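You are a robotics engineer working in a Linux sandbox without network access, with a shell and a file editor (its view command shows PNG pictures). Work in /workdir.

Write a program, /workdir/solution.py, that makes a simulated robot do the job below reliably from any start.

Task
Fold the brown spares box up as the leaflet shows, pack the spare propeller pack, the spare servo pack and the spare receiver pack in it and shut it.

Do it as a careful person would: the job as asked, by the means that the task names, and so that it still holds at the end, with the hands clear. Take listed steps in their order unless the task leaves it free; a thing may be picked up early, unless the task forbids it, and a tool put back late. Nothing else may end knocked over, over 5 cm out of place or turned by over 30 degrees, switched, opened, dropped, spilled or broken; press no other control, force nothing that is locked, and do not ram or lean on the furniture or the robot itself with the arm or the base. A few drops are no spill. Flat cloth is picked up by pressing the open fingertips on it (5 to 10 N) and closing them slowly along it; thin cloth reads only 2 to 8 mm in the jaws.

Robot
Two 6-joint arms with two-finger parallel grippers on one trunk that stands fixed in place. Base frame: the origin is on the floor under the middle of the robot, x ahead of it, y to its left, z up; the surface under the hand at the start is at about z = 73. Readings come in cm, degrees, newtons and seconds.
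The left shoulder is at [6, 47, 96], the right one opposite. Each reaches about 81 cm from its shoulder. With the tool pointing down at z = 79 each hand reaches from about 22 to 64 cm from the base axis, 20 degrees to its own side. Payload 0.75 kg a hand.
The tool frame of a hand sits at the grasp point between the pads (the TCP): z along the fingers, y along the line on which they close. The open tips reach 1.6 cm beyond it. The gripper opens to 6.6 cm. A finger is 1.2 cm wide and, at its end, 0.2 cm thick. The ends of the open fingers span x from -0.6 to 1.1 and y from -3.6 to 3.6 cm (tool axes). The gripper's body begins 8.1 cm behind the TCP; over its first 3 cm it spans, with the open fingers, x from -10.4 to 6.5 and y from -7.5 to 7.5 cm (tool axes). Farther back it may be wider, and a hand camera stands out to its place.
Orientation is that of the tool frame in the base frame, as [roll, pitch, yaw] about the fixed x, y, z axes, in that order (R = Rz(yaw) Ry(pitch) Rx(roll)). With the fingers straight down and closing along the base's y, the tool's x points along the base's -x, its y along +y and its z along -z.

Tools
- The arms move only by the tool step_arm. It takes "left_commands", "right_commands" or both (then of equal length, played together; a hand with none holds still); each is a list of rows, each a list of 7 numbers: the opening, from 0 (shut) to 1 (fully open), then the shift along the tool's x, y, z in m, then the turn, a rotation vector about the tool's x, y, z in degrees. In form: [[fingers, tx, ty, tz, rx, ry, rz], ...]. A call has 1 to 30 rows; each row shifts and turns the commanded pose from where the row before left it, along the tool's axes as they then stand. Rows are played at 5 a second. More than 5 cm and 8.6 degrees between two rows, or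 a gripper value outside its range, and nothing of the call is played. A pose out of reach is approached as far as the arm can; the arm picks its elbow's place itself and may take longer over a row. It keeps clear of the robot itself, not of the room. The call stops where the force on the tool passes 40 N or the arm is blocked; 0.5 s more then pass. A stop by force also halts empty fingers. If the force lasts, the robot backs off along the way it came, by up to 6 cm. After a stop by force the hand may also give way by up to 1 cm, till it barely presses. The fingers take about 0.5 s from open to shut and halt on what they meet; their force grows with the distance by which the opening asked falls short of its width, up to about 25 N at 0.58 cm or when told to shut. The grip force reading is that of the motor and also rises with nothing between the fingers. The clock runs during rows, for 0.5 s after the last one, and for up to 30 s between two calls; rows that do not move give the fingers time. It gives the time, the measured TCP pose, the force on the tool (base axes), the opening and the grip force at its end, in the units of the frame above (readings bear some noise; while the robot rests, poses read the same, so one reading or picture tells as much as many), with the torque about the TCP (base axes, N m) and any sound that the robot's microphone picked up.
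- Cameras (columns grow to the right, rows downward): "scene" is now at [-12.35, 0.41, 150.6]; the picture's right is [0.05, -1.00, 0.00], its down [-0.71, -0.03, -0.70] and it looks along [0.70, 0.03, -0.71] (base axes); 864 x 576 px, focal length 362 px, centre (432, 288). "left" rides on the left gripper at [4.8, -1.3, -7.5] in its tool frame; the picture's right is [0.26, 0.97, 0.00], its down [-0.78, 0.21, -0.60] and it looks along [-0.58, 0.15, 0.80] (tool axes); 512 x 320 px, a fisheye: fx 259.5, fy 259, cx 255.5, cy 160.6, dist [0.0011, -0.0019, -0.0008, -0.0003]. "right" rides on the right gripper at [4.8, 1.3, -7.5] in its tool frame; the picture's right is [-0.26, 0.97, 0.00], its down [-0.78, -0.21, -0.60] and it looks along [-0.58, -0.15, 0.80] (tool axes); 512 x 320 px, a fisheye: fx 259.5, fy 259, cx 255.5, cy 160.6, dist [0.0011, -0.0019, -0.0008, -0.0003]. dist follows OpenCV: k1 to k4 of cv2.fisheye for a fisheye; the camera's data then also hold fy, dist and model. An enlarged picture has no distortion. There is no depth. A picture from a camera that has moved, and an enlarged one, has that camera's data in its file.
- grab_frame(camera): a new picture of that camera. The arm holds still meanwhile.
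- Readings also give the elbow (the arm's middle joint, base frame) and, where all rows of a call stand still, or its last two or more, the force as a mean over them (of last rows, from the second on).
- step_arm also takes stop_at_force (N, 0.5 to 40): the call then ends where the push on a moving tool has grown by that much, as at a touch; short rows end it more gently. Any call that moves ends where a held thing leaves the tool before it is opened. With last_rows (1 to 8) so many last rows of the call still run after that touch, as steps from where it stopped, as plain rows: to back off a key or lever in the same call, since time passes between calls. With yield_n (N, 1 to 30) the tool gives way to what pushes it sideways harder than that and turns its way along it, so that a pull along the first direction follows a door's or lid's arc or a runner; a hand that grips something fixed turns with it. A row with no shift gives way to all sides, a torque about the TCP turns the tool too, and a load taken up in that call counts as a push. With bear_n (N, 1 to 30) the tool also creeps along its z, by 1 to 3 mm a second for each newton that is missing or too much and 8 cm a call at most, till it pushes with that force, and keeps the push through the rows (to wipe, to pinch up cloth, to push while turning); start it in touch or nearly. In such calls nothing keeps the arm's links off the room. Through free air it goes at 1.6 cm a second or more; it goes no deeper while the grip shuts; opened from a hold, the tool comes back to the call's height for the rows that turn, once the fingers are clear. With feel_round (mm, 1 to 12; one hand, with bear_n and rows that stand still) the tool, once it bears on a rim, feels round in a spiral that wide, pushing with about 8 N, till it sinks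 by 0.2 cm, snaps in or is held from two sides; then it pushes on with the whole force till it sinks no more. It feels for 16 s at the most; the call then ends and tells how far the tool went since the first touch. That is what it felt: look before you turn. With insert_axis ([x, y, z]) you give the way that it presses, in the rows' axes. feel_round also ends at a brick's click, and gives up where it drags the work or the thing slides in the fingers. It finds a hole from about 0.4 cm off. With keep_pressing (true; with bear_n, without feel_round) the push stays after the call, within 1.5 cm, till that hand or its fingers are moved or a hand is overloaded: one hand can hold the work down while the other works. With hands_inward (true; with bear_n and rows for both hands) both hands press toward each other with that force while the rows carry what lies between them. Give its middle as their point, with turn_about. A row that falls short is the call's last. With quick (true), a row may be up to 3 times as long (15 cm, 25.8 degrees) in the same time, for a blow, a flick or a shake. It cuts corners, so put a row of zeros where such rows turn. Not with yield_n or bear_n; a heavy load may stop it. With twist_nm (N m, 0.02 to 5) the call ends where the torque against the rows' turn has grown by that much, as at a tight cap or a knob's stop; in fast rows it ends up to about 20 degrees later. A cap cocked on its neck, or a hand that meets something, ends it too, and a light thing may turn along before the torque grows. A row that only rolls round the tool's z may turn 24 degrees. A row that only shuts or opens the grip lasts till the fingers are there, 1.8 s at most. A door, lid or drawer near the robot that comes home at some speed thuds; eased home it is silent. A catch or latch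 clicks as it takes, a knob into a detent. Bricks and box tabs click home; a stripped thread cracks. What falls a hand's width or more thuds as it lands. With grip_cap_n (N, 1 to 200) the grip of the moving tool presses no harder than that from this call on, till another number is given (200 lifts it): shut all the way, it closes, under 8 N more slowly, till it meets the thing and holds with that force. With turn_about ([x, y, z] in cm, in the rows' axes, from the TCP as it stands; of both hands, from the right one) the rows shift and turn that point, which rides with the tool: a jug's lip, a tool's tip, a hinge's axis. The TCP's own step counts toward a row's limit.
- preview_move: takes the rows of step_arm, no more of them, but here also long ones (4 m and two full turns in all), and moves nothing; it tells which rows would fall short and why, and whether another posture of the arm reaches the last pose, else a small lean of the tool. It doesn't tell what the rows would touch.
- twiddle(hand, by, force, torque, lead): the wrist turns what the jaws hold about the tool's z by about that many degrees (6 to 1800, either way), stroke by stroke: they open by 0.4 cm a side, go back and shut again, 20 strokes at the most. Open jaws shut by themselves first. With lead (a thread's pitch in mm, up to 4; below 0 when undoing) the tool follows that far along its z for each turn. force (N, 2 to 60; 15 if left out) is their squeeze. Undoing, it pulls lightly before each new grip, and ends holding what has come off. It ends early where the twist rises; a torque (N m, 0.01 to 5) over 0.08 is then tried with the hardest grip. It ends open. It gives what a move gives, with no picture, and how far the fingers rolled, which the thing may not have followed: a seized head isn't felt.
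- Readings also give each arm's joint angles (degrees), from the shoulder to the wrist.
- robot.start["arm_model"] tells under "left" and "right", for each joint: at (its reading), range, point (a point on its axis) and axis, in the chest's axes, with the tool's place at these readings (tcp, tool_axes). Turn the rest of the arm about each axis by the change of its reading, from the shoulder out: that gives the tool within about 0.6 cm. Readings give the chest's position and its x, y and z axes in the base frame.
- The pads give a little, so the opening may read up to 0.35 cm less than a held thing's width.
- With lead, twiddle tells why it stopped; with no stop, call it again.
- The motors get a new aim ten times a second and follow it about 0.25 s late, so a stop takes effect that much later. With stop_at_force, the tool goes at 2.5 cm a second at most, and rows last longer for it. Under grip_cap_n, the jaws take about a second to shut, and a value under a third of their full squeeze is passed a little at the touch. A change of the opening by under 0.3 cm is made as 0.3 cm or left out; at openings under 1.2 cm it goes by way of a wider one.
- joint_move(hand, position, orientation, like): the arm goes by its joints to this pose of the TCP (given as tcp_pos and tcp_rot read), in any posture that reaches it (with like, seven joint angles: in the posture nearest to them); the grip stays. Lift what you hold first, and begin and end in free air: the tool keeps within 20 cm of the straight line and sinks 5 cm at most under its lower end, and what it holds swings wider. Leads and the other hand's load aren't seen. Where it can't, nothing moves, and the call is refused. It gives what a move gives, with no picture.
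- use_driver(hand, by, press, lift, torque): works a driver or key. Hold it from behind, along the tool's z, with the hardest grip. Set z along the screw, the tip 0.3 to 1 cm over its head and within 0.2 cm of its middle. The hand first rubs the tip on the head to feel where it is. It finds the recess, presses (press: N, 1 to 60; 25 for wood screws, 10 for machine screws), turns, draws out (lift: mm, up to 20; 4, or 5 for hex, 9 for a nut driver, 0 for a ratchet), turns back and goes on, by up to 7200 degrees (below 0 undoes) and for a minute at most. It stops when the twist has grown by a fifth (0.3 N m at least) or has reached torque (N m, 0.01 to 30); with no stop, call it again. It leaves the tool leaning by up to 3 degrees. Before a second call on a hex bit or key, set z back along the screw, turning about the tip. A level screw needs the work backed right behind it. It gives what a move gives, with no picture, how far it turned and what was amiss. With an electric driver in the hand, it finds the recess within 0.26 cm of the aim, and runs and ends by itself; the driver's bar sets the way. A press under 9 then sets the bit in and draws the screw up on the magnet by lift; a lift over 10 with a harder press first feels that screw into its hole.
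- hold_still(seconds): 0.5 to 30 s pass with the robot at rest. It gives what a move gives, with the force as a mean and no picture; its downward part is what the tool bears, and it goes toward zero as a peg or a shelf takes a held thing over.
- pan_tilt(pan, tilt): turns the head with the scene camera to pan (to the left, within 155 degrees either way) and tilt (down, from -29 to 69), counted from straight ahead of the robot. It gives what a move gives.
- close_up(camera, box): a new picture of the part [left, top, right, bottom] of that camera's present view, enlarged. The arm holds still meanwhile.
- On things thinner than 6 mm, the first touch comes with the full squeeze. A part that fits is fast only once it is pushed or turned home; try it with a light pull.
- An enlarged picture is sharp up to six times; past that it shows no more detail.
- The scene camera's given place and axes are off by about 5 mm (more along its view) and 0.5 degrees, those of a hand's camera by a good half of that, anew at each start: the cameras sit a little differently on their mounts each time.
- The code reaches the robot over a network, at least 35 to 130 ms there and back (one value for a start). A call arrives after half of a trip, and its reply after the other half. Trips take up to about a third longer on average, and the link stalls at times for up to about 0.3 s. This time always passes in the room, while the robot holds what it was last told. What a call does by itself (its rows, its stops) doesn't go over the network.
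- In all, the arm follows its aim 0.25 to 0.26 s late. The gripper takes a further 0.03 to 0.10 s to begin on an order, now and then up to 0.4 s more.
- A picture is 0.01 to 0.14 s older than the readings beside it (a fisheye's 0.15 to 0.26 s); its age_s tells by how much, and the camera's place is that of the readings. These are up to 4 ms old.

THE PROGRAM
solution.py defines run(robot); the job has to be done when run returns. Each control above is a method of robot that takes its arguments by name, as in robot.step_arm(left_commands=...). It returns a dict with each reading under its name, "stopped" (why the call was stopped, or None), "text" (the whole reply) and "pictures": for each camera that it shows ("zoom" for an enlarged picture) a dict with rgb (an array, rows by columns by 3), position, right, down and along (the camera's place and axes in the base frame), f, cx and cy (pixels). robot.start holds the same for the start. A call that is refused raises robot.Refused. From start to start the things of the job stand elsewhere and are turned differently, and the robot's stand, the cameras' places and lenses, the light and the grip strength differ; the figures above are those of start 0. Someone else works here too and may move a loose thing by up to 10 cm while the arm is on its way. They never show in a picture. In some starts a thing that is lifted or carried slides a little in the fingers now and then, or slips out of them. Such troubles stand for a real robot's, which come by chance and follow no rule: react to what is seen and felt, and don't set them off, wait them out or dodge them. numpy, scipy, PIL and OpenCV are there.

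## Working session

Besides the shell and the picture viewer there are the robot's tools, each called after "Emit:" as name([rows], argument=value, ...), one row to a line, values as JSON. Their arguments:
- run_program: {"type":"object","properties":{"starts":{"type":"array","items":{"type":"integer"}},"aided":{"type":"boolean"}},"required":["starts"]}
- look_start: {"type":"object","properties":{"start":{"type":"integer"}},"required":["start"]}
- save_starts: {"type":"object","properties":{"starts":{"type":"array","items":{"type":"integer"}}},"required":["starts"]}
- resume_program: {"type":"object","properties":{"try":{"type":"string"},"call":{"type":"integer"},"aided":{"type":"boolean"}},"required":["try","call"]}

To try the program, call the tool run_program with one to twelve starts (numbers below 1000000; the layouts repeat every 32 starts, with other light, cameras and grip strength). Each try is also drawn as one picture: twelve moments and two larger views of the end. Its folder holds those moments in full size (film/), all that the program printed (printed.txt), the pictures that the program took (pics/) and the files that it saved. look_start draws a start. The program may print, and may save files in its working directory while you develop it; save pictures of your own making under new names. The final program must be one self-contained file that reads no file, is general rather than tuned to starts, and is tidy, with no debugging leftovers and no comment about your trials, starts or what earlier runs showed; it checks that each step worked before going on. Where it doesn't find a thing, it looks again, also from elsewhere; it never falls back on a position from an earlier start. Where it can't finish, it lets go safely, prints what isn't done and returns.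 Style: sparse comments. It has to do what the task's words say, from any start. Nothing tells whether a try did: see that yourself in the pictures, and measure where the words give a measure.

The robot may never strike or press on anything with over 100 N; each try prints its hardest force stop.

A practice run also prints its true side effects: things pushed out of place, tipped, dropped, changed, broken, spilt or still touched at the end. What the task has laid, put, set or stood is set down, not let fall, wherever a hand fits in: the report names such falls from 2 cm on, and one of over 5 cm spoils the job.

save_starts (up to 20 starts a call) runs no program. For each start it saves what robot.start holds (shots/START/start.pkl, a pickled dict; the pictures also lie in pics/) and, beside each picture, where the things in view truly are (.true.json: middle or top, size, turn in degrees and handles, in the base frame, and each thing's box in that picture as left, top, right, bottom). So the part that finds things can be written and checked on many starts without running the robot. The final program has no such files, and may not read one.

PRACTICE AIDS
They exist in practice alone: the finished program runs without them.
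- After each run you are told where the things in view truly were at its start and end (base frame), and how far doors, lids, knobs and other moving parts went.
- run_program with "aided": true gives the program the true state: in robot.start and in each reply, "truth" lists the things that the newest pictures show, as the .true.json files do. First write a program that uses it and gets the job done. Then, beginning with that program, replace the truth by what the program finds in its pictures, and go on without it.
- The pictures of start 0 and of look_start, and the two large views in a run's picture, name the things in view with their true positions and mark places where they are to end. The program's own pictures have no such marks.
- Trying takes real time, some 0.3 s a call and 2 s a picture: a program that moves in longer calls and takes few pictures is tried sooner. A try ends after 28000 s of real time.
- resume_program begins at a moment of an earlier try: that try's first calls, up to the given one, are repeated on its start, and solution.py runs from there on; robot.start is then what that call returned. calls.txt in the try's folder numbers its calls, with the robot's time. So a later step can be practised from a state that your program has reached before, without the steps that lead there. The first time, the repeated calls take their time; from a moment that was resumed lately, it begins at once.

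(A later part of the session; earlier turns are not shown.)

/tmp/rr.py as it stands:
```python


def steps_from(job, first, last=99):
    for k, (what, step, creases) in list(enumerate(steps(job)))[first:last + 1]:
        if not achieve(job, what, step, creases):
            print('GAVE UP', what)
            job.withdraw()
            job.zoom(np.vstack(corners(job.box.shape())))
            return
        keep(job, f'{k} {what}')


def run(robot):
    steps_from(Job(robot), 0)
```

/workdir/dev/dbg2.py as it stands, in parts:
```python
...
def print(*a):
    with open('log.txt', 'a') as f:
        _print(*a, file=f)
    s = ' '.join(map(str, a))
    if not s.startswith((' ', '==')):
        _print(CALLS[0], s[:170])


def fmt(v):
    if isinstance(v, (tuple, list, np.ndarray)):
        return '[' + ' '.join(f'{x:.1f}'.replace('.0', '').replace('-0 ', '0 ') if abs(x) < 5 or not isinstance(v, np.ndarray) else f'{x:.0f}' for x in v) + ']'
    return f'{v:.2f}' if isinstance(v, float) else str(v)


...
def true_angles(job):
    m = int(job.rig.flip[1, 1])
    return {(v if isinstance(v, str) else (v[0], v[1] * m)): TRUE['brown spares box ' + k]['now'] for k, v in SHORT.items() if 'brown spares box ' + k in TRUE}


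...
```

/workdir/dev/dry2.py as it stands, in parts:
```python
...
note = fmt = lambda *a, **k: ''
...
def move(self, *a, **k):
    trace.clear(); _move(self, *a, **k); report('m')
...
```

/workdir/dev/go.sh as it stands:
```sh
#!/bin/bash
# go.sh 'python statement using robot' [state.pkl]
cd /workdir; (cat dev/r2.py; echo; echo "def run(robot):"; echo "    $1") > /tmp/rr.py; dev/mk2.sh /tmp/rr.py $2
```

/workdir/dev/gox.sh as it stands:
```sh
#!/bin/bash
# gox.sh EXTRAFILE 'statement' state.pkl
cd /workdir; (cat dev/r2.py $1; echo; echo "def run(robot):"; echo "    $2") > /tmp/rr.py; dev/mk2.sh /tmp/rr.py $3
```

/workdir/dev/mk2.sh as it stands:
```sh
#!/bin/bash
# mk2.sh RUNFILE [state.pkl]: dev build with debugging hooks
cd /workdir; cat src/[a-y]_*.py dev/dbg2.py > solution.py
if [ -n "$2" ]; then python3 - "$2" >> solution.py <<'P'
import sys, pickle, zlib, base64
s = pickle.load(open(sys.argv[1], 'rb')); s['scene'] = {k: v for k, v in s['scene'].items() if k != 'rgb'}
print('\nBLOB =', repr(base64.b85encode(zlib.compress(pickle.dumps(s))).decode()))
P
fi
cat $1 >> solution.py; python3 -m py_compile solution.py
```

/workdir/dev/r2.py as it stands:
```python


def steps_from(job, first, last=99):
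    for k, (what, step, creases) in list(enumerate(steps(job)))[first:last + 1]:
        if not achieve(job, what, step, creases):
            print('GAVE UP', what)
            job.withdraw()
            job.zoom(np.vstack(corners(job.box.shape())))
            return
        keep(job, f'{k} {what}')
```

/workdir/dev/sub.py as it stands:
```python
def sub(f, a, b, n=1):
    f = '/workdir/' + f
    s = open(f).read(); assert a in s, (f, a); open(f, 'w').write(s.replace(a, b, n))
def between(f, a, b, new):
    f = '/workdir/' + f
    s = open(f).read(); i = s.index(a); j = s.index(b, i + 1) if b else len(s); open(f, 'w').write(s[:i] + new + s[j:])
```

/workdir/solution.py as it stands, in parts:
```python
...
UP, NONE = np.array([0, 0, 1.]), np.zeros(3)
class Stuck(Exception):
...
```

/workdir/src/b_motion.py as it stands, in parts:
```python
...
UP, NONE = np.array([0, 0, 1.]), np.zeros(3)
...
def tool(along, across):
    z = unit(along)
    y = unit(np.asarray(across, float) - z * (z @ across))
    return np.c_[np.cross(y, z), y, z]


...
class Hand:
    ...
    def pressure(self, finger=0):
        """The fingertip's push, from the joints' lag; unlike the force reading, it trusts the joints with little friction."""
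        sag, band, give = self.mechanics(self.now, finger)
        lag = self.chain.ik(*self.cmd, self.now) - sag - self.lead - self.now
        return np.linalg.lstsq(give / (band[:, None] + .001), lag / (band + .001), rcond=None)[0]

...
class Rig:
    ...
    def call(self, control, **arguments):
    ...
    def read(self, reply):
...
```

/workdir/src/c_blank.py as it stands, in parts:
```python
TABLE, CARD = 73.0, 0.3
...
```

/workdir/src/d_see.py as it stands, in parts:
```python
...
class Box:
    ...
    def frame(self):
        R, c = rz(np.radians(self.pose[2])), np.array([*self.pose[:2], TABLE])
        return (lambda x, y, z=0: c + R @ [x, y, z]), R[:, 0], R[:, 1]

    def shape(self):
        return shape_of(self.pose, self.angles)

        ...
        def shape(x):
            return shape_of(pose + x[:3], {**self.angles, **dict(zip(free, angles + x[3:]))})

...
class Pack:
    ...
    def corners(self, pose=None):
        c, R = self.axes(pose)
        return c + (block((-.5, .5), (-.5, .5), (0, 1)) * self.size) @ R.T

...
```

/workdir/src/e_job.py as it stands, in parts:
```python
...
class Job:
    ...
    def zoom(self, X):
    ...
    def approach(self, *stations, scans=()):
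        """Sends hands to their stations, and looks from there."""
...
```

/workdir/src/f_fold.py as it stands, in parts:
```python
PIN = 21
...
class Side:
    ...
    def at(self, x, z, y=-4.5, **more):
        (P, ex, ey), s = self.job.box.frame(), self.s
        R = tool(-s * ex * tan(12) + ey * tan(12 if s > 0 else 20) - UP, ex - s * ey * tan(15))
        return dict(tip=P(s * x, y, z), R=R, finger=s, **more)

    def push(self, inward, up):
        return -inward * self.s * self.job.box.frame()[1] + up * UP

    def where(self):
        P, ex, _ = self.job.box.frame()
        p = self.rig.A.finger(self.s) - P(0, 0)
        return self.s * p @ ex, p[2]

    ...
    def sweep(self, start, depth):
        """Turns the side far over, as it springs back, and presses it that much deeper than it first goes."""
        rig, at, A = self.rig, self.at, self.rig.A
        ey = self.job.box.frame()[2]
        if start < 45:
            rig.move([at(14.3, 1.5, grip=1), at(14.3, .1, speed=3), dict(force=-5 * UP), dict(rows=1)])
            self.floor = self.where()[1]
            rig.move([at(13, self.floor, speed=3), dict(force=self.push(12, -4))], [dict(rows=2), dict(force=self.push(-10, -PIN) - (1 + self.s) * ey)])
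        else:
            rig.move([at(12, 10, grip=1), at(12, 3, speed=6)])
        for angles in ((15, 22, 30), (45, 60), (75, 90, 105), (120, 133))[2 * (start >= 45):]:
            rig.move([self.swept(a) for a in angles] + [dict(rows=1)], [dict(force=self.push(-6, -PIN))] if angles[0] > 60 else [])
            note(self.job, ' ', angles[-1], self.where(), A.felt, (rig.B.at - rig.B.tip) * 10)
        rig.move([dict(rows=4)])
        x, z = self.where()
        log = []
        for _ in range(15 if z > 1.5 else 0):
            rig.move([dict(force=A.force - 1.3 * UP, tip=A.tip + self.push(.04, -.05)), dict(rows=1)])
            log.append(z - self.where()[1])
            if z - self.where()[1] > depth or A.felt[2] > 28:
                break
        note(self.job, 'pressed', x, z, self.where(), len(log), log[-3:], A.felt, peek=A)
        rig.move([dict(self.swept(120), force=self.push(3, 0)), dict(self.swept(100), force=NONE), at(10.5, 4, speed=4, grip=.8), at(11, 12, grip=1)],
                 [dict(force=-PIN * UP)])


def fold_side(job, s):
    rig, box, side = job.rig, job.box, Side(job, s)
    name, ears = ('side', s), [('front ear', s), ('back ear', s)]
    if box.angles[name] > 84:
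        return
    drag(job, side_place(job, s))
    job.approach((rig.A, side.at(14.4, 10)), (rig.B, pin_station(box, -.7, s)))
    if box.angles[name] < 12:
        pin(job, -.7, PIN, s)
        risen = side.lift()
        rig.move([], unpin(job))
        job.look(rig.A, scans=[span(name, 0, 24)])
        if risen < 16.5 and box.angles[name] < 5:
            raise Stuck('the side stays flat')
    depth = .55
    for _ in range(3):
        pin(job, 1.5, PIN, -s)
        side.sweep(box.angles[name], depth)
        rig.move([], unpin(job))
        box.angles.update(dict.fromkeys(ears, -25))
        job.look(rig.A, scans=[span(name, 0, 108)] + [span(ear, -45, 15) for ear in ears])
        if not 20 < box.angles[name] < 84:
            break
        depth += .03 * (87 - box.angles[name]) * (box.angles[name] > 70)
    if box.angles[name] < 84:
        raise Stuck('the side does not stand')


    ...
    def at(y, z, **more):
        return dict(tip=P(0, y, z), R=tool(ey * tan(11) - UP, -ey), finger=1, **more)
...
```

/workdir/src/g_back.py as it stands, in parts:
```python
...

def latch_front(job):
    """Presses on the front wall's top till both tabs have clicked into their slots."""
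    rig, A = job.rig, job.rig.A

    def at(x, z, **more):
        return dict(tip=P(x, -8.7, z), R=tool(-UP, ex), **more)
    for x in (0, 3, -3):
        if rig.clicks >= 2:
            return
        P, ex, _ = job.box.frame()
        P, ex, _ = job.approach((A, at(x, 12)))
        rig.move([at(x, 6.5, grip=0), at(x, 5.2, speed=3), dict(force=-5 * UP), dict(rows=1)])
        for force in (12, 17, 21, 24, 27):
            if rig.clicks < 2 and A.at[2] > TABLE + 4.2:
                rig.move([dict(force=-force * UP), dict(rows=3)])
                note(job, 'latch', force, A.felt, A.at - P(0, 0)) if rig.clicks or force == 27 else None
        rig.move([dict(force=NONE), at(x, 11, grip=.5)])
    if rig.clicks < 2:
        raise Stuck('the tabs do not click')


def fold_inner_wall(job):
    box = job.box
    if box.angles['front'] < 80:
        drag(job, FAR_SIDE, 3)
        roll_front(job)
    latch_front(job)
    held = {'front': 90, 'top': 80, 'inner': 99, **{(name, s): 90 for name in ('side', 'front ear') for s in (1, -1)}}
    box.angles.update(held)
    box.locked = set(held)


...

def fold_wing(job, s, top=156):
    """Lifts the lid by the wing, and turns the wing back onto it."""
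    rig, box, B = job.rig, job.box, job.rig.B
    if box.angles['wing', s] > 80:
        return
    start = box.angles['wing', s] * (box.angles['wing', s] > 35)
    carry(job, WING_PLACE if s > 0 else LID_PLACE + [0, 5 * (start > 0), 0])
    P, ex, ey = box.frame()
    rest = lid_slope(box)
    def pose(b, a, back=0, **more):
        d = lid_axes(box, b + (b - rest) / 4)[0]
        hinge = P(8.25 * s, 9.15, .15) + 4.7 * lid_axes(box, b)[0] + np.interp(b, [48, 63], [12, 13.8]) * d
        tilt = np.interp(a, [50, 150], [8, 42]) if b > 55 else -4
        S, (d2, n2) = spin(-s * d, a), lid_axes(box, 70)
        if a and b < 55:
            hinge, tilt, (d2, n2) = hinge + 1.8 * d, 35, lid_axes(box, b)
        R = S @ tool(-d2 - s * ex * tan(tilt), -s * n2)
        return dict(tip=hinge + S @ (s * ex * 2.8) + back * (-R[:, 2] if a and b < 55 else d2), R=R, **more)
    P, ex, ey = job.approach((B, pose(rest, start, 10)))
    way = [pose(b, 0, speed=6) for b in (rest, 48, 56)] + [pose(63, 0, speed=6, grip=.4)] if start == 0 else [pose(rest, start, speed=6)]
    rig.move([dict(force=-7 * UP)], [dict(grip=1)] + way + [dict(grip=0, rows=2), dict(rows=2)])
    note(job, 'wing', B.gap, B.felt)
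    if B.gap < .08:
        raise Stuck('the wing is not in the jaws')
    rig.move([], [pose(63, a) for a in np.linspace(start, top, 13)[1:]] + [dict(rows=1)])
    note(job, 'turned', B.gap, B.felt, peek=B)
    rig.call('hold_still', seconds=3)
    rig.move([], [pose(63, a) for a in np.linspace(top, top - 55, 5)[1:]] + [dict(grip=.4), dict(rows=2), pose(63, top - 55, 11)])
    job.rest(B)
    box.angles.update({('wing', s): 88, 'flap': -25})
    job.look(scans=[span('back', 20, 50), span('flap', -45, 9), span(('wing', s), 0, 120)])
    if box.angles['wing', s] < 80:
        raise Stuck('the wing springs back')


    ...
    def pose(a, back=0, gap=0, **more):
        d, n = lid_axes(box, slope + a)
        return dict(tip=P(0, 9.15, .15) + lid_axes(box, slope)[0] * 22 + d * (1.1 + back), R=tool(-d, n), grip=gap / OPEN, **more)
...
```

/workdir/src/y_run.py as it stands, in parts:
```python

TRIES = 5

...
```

View /tmp/m.png

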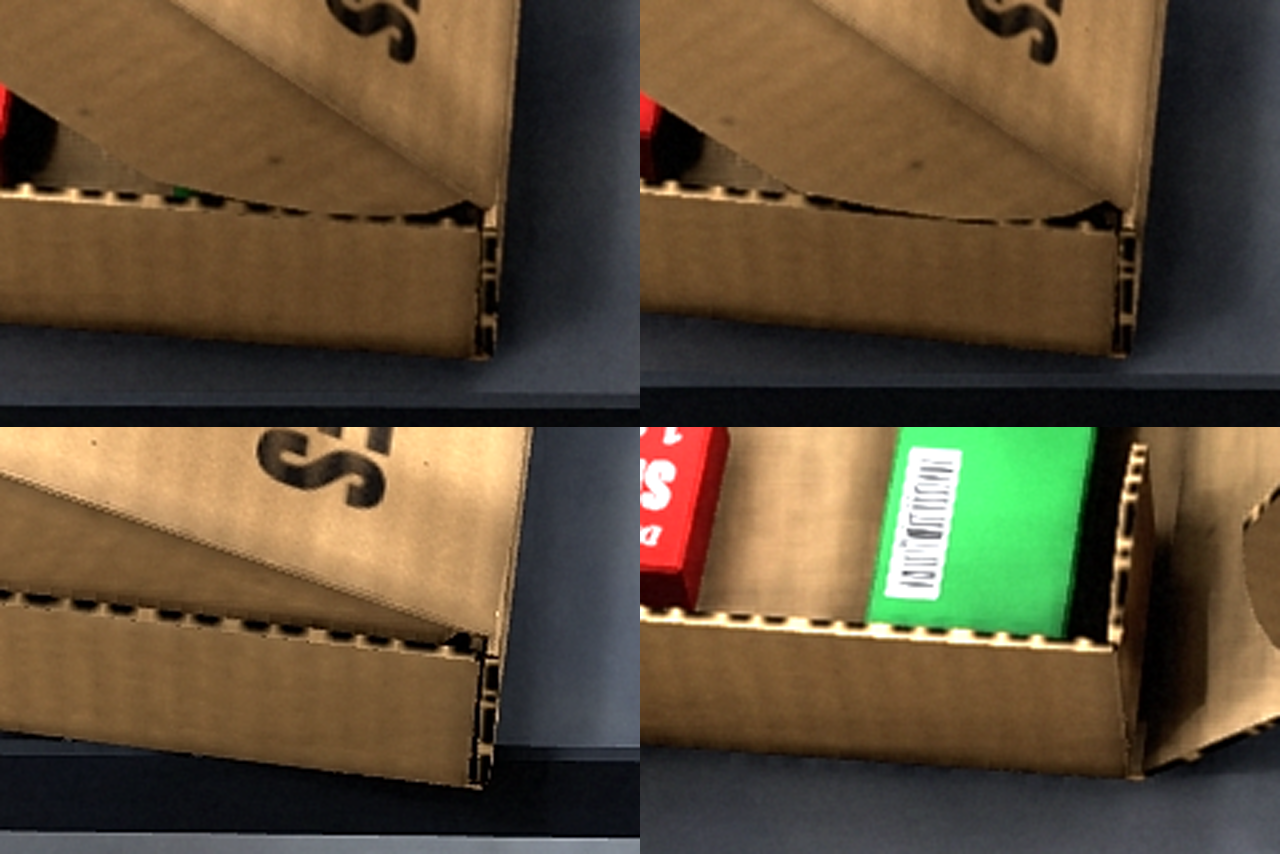

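```bash
cd /workdir && grep -hE 'pressed|look.* [rl]s=[89]' runs/086_start11/log.txt | cut -c1-160 | head; python3 - <<'E'
exec(open('/workdir/dev/sub.py').read())
sub('src/g_back.py','def fold_wing(job, s, top=156):','def fold_wing(job, s, top=165):')
sub('src/g_back.py','np.interp(a, [50, 150], [8, 42])','np.interp(a, [50, 160], [8, 48])')
sub('src/g_back.py',"    rig.call('hold_still', seconds=3)\n    rig.move([], [pose(63, a) for a in np.linspace(top, top - 55, 5)[1:]] + [dict(grip=.4), dict(rows=2), pose(63, top - 55, 11)])","    rig.call('hold_still', seconds=8)\n    rig.move([], [pose(63, a) for a in np.linspace(top, 103, 5)[1:]] + [dict(grip=.4), dict(rows=2), pose(63, 103, 11)])")
sub('src/g_back.py',"note(job, 'turned', B.gap, B.felt, peek=B)","note(job, 'turned', B.gap, B.pressure(), peek=B)")
E
cat dev/dry2.py | head -70
```

```text
 140 pressed 6.32 2.43 [5.8 1.8] 9 [0.5 0.5 0.6] [-4 -0.6 17] rs=151 rfe=-42 rbe=-42
 144 look 43.9,6.6,180 e[-0.1 -0.3 -0.7] q0.75 rs=88(-2) rfe=-21 rbe=-21(-2)
 191 pressed 6.31 2.38 [5.7 1.4] 11 [0.4 0.5 0.9] [12 -7 12] ls=158 lfe=-69 lbe=-69
 195 look 38.1,3.3,180 e[-0.1 -0.2 -0.7] q0.74 ls=91 lfe=-34 rbe=-20(+2) lbe=-34(+10)
 243 look 37.6,3.1,180 e[-0.1 -0.3 -1.3] q0.80 ls=91(+4)
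 271 look 37.8,3.4,181 e[-0.2 -0.3 -1.4] q0.78 ls=91 fw=43 iw=4 lbe=-34
 317 look 36.5,2.1,180 e[-0.3 -0.1 -1] q0.85 rs=91 rbe=92
 555 look 38.0,4.7,173 e[-0.2 -0.2 -1.1] q0.50 rs=89 rbe=99(-9) lbe=99(-9) bw=91(-3) lid=42(+4)
"""python3 dev/dry2.py 'cx,cy,yaw' 'statement' [-v]: dry run; prints the tightest clearances and joint ranges per step"""
exec(open('/workdir/dev/lib2.py').read().replace('[a-d]', '[a-y]'))
from scipy.spatial import cKDTree
_b = {}; exec(open('/workdir/dev/kin.py').read() + open('/workdir/dev/motion.py').read() + open('/workdir/dev/body.py').read(), _b)
verbose = '-v' in sys.argv
start = pickle.load(open('/workdir/shots/1/start.pkl', 'rb'))
class Fake:
    Refused = ZeroDivisionError
    def __getattr__(self, n):
        return lambda **k: dict(start, stopped=None, text='')
fake = Fake(); fake.start = start
job = Job(fake); rig, box = job.rig, job.box; A, B = rig.hands
box.pose = np.array(list(map(float, sys.argv[1].split(','))))
job.table = Table.__new__(Table); job.table.near, job.table.left, job.table.right = 22.5, 52, -36.5; job.table.leaflet = (GRID[..., 0] > 61) & (abs(GRID[..., 1] - 5) < 20)
def echo(self, reply):
    for h in self.hands:
        h.at, h.gap, h.facing, h.now, h.felt = h.tip, max(.9, h.grip * 6.6), h.R, h.q, NONE
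Rig.read = echo; Job.look = lambda *a, **k: None; Job.view_from = lambda *a: None
register = lambda *a: None; adjust = lambda *a: 0; box.found = []
note = fmt = lambda *a, **k: ''
trace, worst = {}, {}
_cmd = Hand.command
def cmd(self, q, force):
    trace.setdefault(self, []).append(q)
    return _cmd(self, q, force)
Hand.command = cmd
def cloud(h, q):
    p, R = h.chain.fk(q); body, fingers = _b['hand_points'](h.grip * 6.6, h.side)
    Bm = rz(q[0]) @ ry(q[1] + q[2] - np.pi / 2)
    return np.vstack([p + body @ R.T, p - R[:, 2] * HAND + _b['_block'](-30, 0, -2.8, 2.8, -2.8, 2.8, 1.5) @ Bm.T]), p + fingers @ R.T
def report(kind):
    T = {h: trace.get(h, [h.q]) for h in rig.hands}; n = max(map(len, T.values()))
    card = cKDTree(points(box.shape(), RIM_PANEL, RIM[:, 0])); m = dict(hands=99, plat=99, low=99, card=99, leaf=99, part=99, q4=99, lim=99)
    for k in sorted(set(list(range(0, n, 3)) + [n - 1])):
        S = [cloud(h, T[h][min(k, len(T[h]) - 1)]) for h in T]
        m['hands'] = min(m['hands'], cKDTree(np.vstack(S[0])).query(np.vstack(S[1])[::3], distance_upper_bound=12)[0].min())
        for (P, F), h in zip(S, T):
            if h in trace:
                m['plat'] = min(m['plat'], np.hypot(np.maximum(P[:, 0] - 14.3, 0), np.maximum(P[:, 2] - 91.2, 0)).min()); m['low'] = min(m['low'], P[:, 2].min() - 73)
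                m['card'] = min(m['card'], card.query((np.vstack([P, F]) if kind == 'j' else P)[::2], distance_upper_bound=12)[0].min())
                D = np.c_[job.table.near + 24.5 - P[:, 0], P[:, 1] - job.table.right + 1, 89.5 - P[:, 2], P[:, 2] - 115]; d = np.linalg.norm(np.maximum(D, 0), axis=1) + np.minimum(D.max(1), 0)
                if d.min() < m['part']: m['part'] = d.min(); where = (k, n, P[d.argmin()].round(), h.tip.round())
                X = np.vstack([P, F]); m['leaf'] = min(m['leaf'], 61 - (X[:, 0] - (X[:, 2] - 73) * .2)[(X[:, 2] < 105) & (abs(X[:, 1]) < 35)].max(initial=0))
    for h in trace:
        Q = np.array(trace[h]); m['lim'] = min(m['lim'], np.degrees(min((Q - LIMITS[:, 0]).min(), (LIMITS[:, 1] - Q).min())))
        if kind == 'm': m['q4'] = min(m['q4'], np.degrees(abs(Q[:, 4]).min()))
    if verbose: print(' ', kind, ''.join('AB'[h is B] for h in trace), ' '.join(f'{k} {v:.1f}' for k, v in m.items() if v < (15 if k in ('q4', 'lim') else 5)))
    if verbose and m['part'] < 4: print('      ', where)
    for k, v in m.items(): worst[kind + ':' + k] = min(worst.get(kind + ':' + k, 99), v)
    trace.clear()
_move, _jump = Rig.move, Rig.jump
def move(self, *a, **k):
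    trace.clear(); _move(self, *a, **k); report('m')
def jump(self, h, *a, **k):
    q = h.q; _jump(self, h, *a, **k); trace.clear(); trace[h] = list(np.linspace(q, h.q, 31)); report('j')
Rig.move, Rig.jump = move, jump
for st in sys.argv[2].split(';'):
    try:
        exec(st.strip())
    except Stuck as e:
        print('STUCK', e)
    if worst: print(st.strip(), '|', ' '.join(f'{k} {v:.1f}' for k, v in worst.items() if v < (15 if k[2:] in ('q4', 'lim') else 4)))
    worst.clear()
```

```bash
cd /workdir && python3 - <<'E'
exec(open('/workdir/dev/sub.py').read())
sub('src/f_fold.py',"    depth = .55\n","    depth = .5 + .05 * s\n")
sub('src/f_fold.py',"[dict(force=self.push(-6, -PIN))] if angles[0] > 60 else [])","[dict(force=self.push(-5, -15))] if angles[0] > 60 else [])")
sub('src/f_fold.py',"note(self.job, ' ', angles[-1], self.where(), A.felt, (rig.B.at - rig.B.tip) * 10)","note(self.job, ' ', angles[-1], self.where(), A.pressure(self.s), rig.B.pressure(), rig.B.felt)")
sub('src/f_fold.py',"at(11, 12, grip=1)],\n                 [dict(force=-PIN * UP)])","at(11, 12, grip=1)],\n                 [dict(force=-15 * UP)])")
E
python3 dev/dry2.py 38,3,180 "box.angles.update(back=33,lid=2); job.holding=None; hold_tray(job); fold_wing(job,1); box.pose=LID_PLACE*1.; job.holding=None; hold_tray(job); fold_wing(job,-1)" 2>&1 | tail -5; dev/go.sh 'steps_from(resume(robot, BLOB), 11)' runs/086_start11/state_359.pkl;  sed -i 's/^TRIES = 5/TRIES = 1/' solution.py
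```

```text
hold_tray(job) | 
fold_wing(job,1) | m:plat 2.8 m:card 2.4 m:lim 11.6
hold_tray(job) | j:card 1.8
fold_wing(job,-1) | j:part 1.4 m:card 3.2 m:part 3.0
```

Emit:
resume_program(try="086_start11", call=359, aided=true)

```text
start 11: the program ran to its end; ended at 839 s after 129 calls; force stops 0; side effects: none; picture: runs/087_start11/film.png
truly, at the start (base frame, cm): brown spares box middle [41.3, 14.2, 73.1], turned -170.0 degrees; spare propeller pack middle [38.3, -30.1, 73.9], turned 26.0 degrees; brown spares box inside top [41.4, 14.1, 73.3], turned -170.0 degrees; spare servo pack middle [36.1, 42.8, 74.0], turned 11.0 degrees; spare receiver pack middle [52.6, 42.2, 74.0], turned 148.0 degrees; brown spares box inner wall middle [38.3, 30.8, 73.1], turned to 0.0 degrees (shut 90.0, open 0.0); brown spares box right back ear middle [32.6, 1.0, 73.1], turned to 0.0 degrees (shut 90.0, open 0.0); brown spares box right lid wing middle [35.5, -10.0, 73.1], turned to 0.0 degrees (shut 90.0, open 0.0); brown spares box wall top middle [38.8, 28.2, 73.1], turned to -0.0 degrees (shut 90.0, open 0.0); brown spares box back wall middle [43.4, 2.9, 73.1], turned to -0.0 degrees (shut 90.0, open 0.0); brown spares box lid middle [45.4, -7.9, 73.1], turned to 0.0 degrees (shut 90.0, open 0.0); brown spares box front wall middle [39.3, 25.6, 73.1], turned to -0.0 degrees (shut 90.0, open 0.0); brown spares box left front ear middle [50.1, 27.8, 73.1], turned to -0.0 degrees (shut 90.0, open 0.0); brown spares box right side middle [30.5, 12.3, 73.1], turned to 0.0 degrees (shut 90.0, open 0.0); brown spares box right front ear middle [28.4, 23.8, 73.1], turned to -0.0 degrees (shut 90.0, open 0.0); brown spares box lid flap middle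 [47.2, -18.3, 73.1], turned to 0.0 degrees (shut 90.0, open 0.0)
truly, at the end (base frame, cm): brown spares box middle [37.5, 4.1, 73.1], turned 174.0 degrees; brown spares box inside top [37.5, 3.9, 73.3], turned 174.0 degrees; brown spares box wall top middle [38.5, 12.9, 77.9], turned to 81.8 degrees (shut 90.0, open 0.0); brown spares box front wall middle [38.5, 13.2, 75.5], turned to 89.5 degrees (shut 90.0, open 0.0); brown spares box inner wall middle [38.4, 12.5, 75.6], turned to 97.2 degrees (shut 90.0, open 0.0); brown spares box lid flap middle [38.4, 12.1, 75.5], turned to 85.6 degrees (shut 90.0, open 0.0)
truly, parts that move: brown spares box inner wall turns from 90 (shut) to 0 (open) degrees: 0 at the start, 0 to 110.5 on the way, 97.2 at the end; brown spares box right back ear turns from 90 (shut) to 0 (open) degrees: 0 at the start, -42.2 to 159.7 on the way, 89.5 at the end; brown spares box right lid wing turns from 90 (shut) to 0 (open) degrees: 0 at the start, -0.1 to 152.7 on the way, 90.8 at the end; brown spares box wall top turns from 90 (shut) to 0 (open) degrees: -0 at the start, -0 to 87.1 on the way, 81.8 at the end; brown spares box back wall turns from 90 (shut) to 0 (open) degrees: -0 at the start, -0.2 to 90.6 on the way, 87.4 at the end; brown spares box lid turns from 90 (shut) to 0 (open) degrees: 0 at the start, -7.4 to 94.1 on the way, 94.1 at the end; brown spares box front wall turns from 90 (shut) to 0 (open) degrees: -0 at the start, -0 to 90.6 on the way, 89.5 at the end; brown spares box left front ear turns from 90 (shut) to 0 (open) degrees: -0 at the start, -68.6 to 159 on the way, 89.6 at the end
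```

```bash
cd /workdir && cat $(ls -d runs/*/ | tail -1)log.txt | grep -vE 'grip|set|find|tuck' | cut -c1-200
```

```text
 361 look 37.9,3.0,180 e[-0.2 -0.2 -1.3] q0.80 rs=91 ls=90 rfe=90 lfe=90 fw=90 top=82(-2) iw=98 rbe=92 lbe=91
 365 wing 0.20 [-1.7 -4.1 -0.1] 
 368 turned 0.41 [9 8 7] lid=-7 rw=152 flap=-68
 372 look 38.1,3.2,180 e[-0.2 -0.2 -1.3] q0.78 bw=33 lid=-7(+5) rw=91 flap=-38
== 11 fold in the right wing @372
 374 look 36.7,3.3,172 e[-0.3 -0.2 -0.8] q0.86 
 377 look 36.7,3.3,172 e[-0.3 -0.2 -0.6] q0.76 lid=-1
 378 wing 0.20 [-4.2 -3 -0.2] 
 381 turned 0.34 [-0.1 2.5 3.7] lid=4 lw=156 flap=-65
 386 look 36.8,3.4,173 e[-0.3 -0.2 -1.2] q0.83 bw=33 lw=93 flap=-38(+2)
== 12 fold in the left wing @386
 392 flap 0.20 [-2.5 -0.8 -1.2] flap=102
 395 look 37.0,3.6,173 e[-0.3 -0.1 -1.3] q0.75 bw=33(-3) flap=54(+4)
== 13 fold the flap @395
 407 look 37.0,3.6,173 e[-0.3 -0.1 -1.4] q0.88 bw=30
== 14 pack the servo pack @414
== 15 pack the receiver pack @430
== 16 pack the propeller pack @445
 459 look 37.1,3.6,173 e[-0.2 -0.1 -1.5] q0.81 bw=91 lid=65(+2) flap=54(-2)
 459 opening 24.07 [-1.5 -4.6 2.5] 
 462 look 37.1,3.6,173 e[-0.2 -0.2 -1.4] q0.77 lid=67(+2)
 462 opening 21.73 [-1.5 -3.6 1.9] 
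 464 A on [-9.3 10.1] [-2.3 -0.9 -0] [-4.2 5 1.6] flap=59
 482 look 37.2,4.0,173 e[-0.3 -0 -0.5] q0.88 bw=87 lid=86 flap=91(-18)
 484 down [0.2 -0.9 2.4] 4.44 lid=94 flap=86
 488 look 37.2,4.0,173 e[-0.3 -0.1 -1.3] q0.84 bw=87 lid=94(-3) flap=86(-11)
== 17 shut the lid @488
```

```bash
cd /workdir && python3 - <<'E'
exec(open('/workdir/dev/sub.py').read())
sub('src/g_back.py','def fold_wing(job, s, top=165):','def fold_wing(job, s, top=160):')
sub('src/g_back.py','np.interp(a, [50, 160], [8, 48])','np.interp(a, [50, 155], [8, 45])')
sub('src/g_back.py',"seconds=8","seconds=18")
E
cat > dev/x_top.py <<'E'


def xtop(job, forces, y=-8.55):
    rig, A = job.rig, job.rig.A

    def at(x, z, **more):
        return dict(tip=P(x, y, z), R=tool(-UP, ex), **more)

    def tell(label):
        job.zoom(np.vstack(corners(job.box.shape())))
        t = true_angles(job)
        print(f'  {label} top={t["top"]:.1f} iw={t["inner"]:.1f} fw={t["front"]:.1f} rs={t["side", 1]:.1f} z={A.at[2] - TABLE:.2f} y={(A.at - P(0, 0)) @ ey:.2f} read={fmt(A.felt)} own={fmt(A.pressure())}')
    P, ex, ey = job.box.frame()
    P, ex, ey = job.approach((A, at(0, 12)))
    for force in forces:
        rig.move([at(0, 6.5, grip=0), at(0, 5.2, speed=3), dict(force=-5 * UP), dict(rows=1)])
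        tell('touch')
        rig.move([dict(tip=A.at, force=-force * UP), dict(rows=3)])
        tell(force)
        rig.move([dict(force=NONE), at(0, 7)])
        tell('off')
    rig.call('hold_still', seconds=20)
    tell('later')
E
grep '==' runs/086_start11/log.txt | sed -n 7,9p; f=$(grep '== 7' runs/086_start11/log.txt | sed 's/.*@//'); dev/gox.sh dev/x_top.py 'xtop(resume(robot, BLOB), (16, 20, 24, 27, 30))' runs/086_start11/state_$f.pkl; echo $f
```

```text
== 6 fold up the front wall @271
== 7 fold the top and the inner wall over, till the tabs click @294
== 8 fold in the right back ear @318
294
```

Emit:
resume_program(try="086_start11", call=294, aided=true)

```text
start 11: the program ran to its end; ended at 528 s after 35 calls; force stops 0; side effects: none; picture: runs/088_start11/film.png
truly, at the start (base frame, cm): brown spares box middle [41.3, 14.2, 73.1], turned -170.0 degrees; spare propeller pack middle [38.3, -30.1, 73.9], turned 26.0 degrees; brown spares box inside top [41.4, 14.1, 73.3], turned -170.0 degrees; spare servo pack middle [36.1, 42.8, 74.0], turned 11.0 degrees; spare receiver pack middle [52.6, 42.2, 74.0], turned 148.0 degrees; brown spares box inner wall middle [38.3, 30.8, 73.1], turned to 0.0 degrees (shut 90.0, open 0.0); brown spares box right back ear middle [32.6, 1.0, 73.1], turned to 0.0 degrees (shut 90.0, open 0.0); brown spares box right lid wing middle [35.5, -10.0, 73.1], turned to 0.0 degrees (shut 90.0, open 0.0); brown spares box wall top middle [38.8, 28.2, 73.1], turned to -0.0 degrees (shut 90.0, open 0.0); brown spares box back wall middle [43.4, 2.9, 73.1], turned to -0.0 degrees (shut 90.0, open 0.0); brown spares box lid middle [45.4, -7.9, 73.1], turned to 0.0 degrees (shut 90.0, open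 0.0); brown spares box front wall middle [39.3, 25.6, 73.1], turned to -0.0 degrees (shut 90.0, open 0.0); brown spares box left front ear middle [50.1, 27.8, 73.1], turned to -0.0 degrees (shut 90.0, open 0.0); brown spares box right side middle [30.5, 12.3, 73.1], turned to 0.0 degrees (shut 90.0, open 0.0); brown spares box right front ear middle [28.4, 23.8, 73.1], turned to -0.0 degrees (shut 90.0, open 0.0); brown spares box lid flap middle [47.2, -18.3, 73.1], turned to 0.0 degrees (shut 90.0, open 0.0)
truly, at the end (base frame, cm): brown spares box middle [38.2, 3.7, 73.2], turned -179.0 degrees; spare propeller pack middle [58.7, -29.7, 73.9], turned 46.0 degrees; brown spares box inside top [38.2, 3.6, 73.3], turned -179.0 degrees; spare servo pack middle [36.1, 42.8, 74.0], turned 11.0 degrees; spare receiver pack middle [52.6, 42.2, 74.0], turned 148.0 degrees; brown spares box wall top middle [38.0, 12.6, 77.8], turned to 91.1 degrees (shut 90.0, open 0.0); brown spares box inner wall middle [38.0, 12.2, 75.5], turned to 88.0 degrees (shut 90.0, open 0.0); brown spares box front wall middle [38.0, 12.9, 75.5], turned to 89.4 degrees (shut 90.0, open 0.0); brown spares box right front ear middle [32.3, 12.4, 75.5], turned to 89.6 degrees (shut 90.0, open 0.0); brown spares box back wall middle [38.5, -7.8, 73.2], turned to -0.1 degrees (shut 90.0, open 0.0); brown spares box left side middle [46.8, 3.9, 75.5], turned to 90.8 degrees (shut 90.0, open 0.0); brown spares box right side middle [29.5, 3.5, 75.5], turned to 89.4 degrees (shut 90.0, open 0.0); brown spares box right back ear middle [28.9, -7.8, 75.5], turned to -20.3 degrees (shut 90.0, open 0.0); brown spares box left back ear middle [48.5, -7.1, 75.5], turned to -33.7 degrees (shut 90.0, open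 0.0); brown spares box lid middle [38.7, -18.8, 73.1], turned to 0.1 degrees (shut 90.0, open 0.0); brown spares box left lid wing middle [48.7, -18.9, 73.2], turned to 0.3 degrees (shut 90.0, open 0.0)
truly, parts that move: brown spares box inner wall turns from 90 (shut) to 0 (open) degrees: 0 at the start, 0 to 110.5 on the way, 88 at the end; brown spares box right back ear turns from 90 (shut) to 0 (open) degrees: 0 at the start, -42.2 to 0.1 on the way, -20.3 at the end; brown spares box right lid wing turns from 90 (shut) to 0 (open) degrees: 0 at the start, 0 to 0.6 on the way, 0.5 at the end; brown spares box wall top turns from 90 (shut) to 0 (open) degrees: -0 at the start, -0 to 91.1 on the way, 91.1 at the end; brown spares box back wall turns from 90 (shut) to 0 (open) degrees: -0 at the start, -0.1 to 5 on the way, -0.1 at the end; brown spares box lid turns from 90 (shut) to 0 (open) degrees: 0 at the start, -0.1 to 0.1 on the way, 0.1 at the end; brown spares box front wall turns from 90 (shut) to 0 (open) degrees: -0 at the start, -0 to 90.6 on the way, 89.4 at the end; brown spares box left front ear turns from 90 (shut) to 0 (open) degrees: -0 at the start, -68.6 to 159 on the way, 89.6 at the end
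```

```bash
cd /workdir && cat $(ls -d runs/*/ | tail -1)log.txt | cut -c1-200; grep -hE 'pinched|latch|click' runs/086_start*/log.txt | grep -v == | cut -c1-150
```

```text
 297 look 37.9,3.5,180 e[-0.4 -0.2 -0.6] q0.85 rs=89 ls=91 rfe=90 lfe=90 fw=89 top=83(-3) iw=96(+3) rbe=-20(-2) lbe=-34
  touch top=82.6 iw=96.4 fw=89.4 rs=88.8 z=4.92 y=-8.74 read=[-1.4 2.1 5] own=[-0.5 0.5 -1.5]
  16 top=87.1 iw=92.0 fw=90.3 rs=89.1 z=4.84 y=-8.67 read=[0.9 -0.6 18] own=[0.2 -0 -17]
  off top=87.7 iw=91.5 fw=89.4 rs=89.1 z=6.76 y=-8.60 read=[-0.1 0.2 -2.9] own=[1 -1 -0.8]
  touch top=87.7 iw=91.5 fw=89.4 rs=89.1 z=4.86 y=-8.64 read=[1 1.4 4.3] own=[-0.9 1.1 -0.2]
  20 top=89.4 iw=89.8 fw=90.5 rs=89.2 z=4.82 y=-8.61 read=[-0.3 1.1 24] own=[0.3 -0.2 -21]
  off top=89.4 iw=89.7 fw=89.4 rs=89.2 z=7.02 y=-8.48 read=[-0.7 0.6 -3.4] own=[1.6 -1.2 -2.5]
  touch top=89.4 iw=89.7 fw=89.4 rs=89.2 z=4.84 y=-8.55 read=[0.7 -2 7] own=[-0.1 0.4 -2.4]
  24 top=90.6 iw=88.6 fw=90.5 rs=89.3 z=4.80 y=-8.49 read=[1.7 -1.1 29] own=[-0.1 -0.5 -25]
  off top=90.6 iw=88.5 fw=89.4 rs=89.3 z=6.89 y=-8.47 read=[-0.6 0.7 -2.8] own=[1.1 -0.8 -0.4]
  touch top=90.6 iw=88.5 fw=89.4 rs=89.3 z=4.84 y=-8.55 read=[1.1 -0.3 6] own=[-0.6 0.9 -2.2]
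  27 top=90.7 iw=88.4 fw=90.5 rs=89.4 z=4.80 y=-8.50 read=[-1.1 1.4 30] own=[0.2 -1 -28]
  off top=90.7 iw=88.4 fw=89.4 rs=89.4 z=6.80 y=-8.50 read=[-0.6 -0.4 -2.6] own=[0.7 -1 -1.5]
  touch top=90.7 iw=88.4 fw=89.4 rs=89.4 z=4.83 y=-8.61 read=[0.4 -0.8 4.8] own=[-0.2 -0.4 -4.4]
  30 top=90.8 iw=88.3 fw=90.5 rs=89.4 z=4.79 y=-8.53 read=[0.5 -1.4 35] own=[0.4 -0.9 -32]
  off top=91.1 iw=88.0 fw=89.4 rs=89.4 z=7.07 y=-8.55 read=[-1.1 0.5 -2.5] own=[1.1 -2.4 -4.1]
  later top=91.1 iw=88.0 fw=89.4 rs=89.4 z=7.53 y=-8.25 read=[1.1 -0.7 -2.2] own=[1.6 -2.8 -9]
 285 pinched [0.8 0.8] [-1.3 5 29] 1.44 25.70 fw=90 top=79 iw=102
  >>286  heard: click, click
 284 pinched [0.8 0.8] [-3.3 5 29] 1.39 29.00 fw=90 top=74 iw=107
  >>293  heard: click, click
 293 latch 12 [-2 1.9 15] [-0.2 9 4.9] 
 288 pinched [1.8 0.8 0.8 0.8] [0.5 2.9 27] 1.29 27.70 fw=90 top=75 iw=105
  >>297  heard: click, click
 297 latch 12 [1.1 -2.2 15] [-0.1 9 5] 
  >>284  heard: click, click
 285 pinched [0.8 0.8] [-2.2 4.7 25] 1.07 33.30 fw=90 top=80 iw=101
  >>285  heard: click, click
 286 pinched [1.9 1.8 0.9 0.8] [-3.8 7 29] 1.29 25.10 fw=90 top=79 iw=101
 325 pinched [0.8 0.8] [-1 4.2 27] 1.32 24.80 fw=90 top=77 iw=104
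  >>333  heard: click, click
 305 pinched [1.7 0.8 0.8 0.8] [-3.3 6 30] 1.44 30.30 fw=90 top=75 iw=105
  >>313  heard: click, click
  >>296  heard: click, click
 299 pinched [1.7 0.9 0.9 0.9] [-2.8 4.9 27] 1.34 19.90 fw=90 top=80 iw=101
```

```bash
cd /workdir && python3 - <<'E'
exec(open('/workdir/dev/sub.py').read())
between('src/g_back.py','def latch_front(job):','def fold_inner_wall', '''def latch_front(job):
    """Presses the front wall's top square, and on till both tabs have clicked into their slots."""
    rig, A = job.rig, job.rig.A

    def at(x, z, **more):
        return dict(tip=P(x, -8.65, z), R=tool(-UP, ex), **more)
    for x in (0, 3, -3):
        P, ex, _ = job.box.frame()
        P, ex, _ = job.approach((A, at(x, 12)))
        rig.move([at(x, 6.5, grip=0), at(x, 5.2, speed=3), dict(force=-5 * UP), dict(rows=1)])
        for force in (12, 21, 26):
            if (force < 25 or rig.clicks < 2) and A.at[2] > TABLE + 4.2:
                rig.move([dict(tip=A.at, force=-force * UP), dict(rows=3)])
        note(job, 'latch', A.pressure(), A.at - P(0, 0), peek=True)
        rig.move([dict(force=NONE), at(x, 11, grip=.5)])
        if rig.clicks >= 2:
            return
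    raise Stuck('the tabs do not click')


''')
sub('src/g_back.py',"held = {'front': 90, 'top': 80, 'inner': 99,","held = {'front': 90, 'top': 88, 'inner': 91,")
E
dev/go.sh 'steps_from(Job(robot), 0)'; sed -i 's/^TRIES = 5/TRIES = 3/' solution.py
```

```text
(no output)
```

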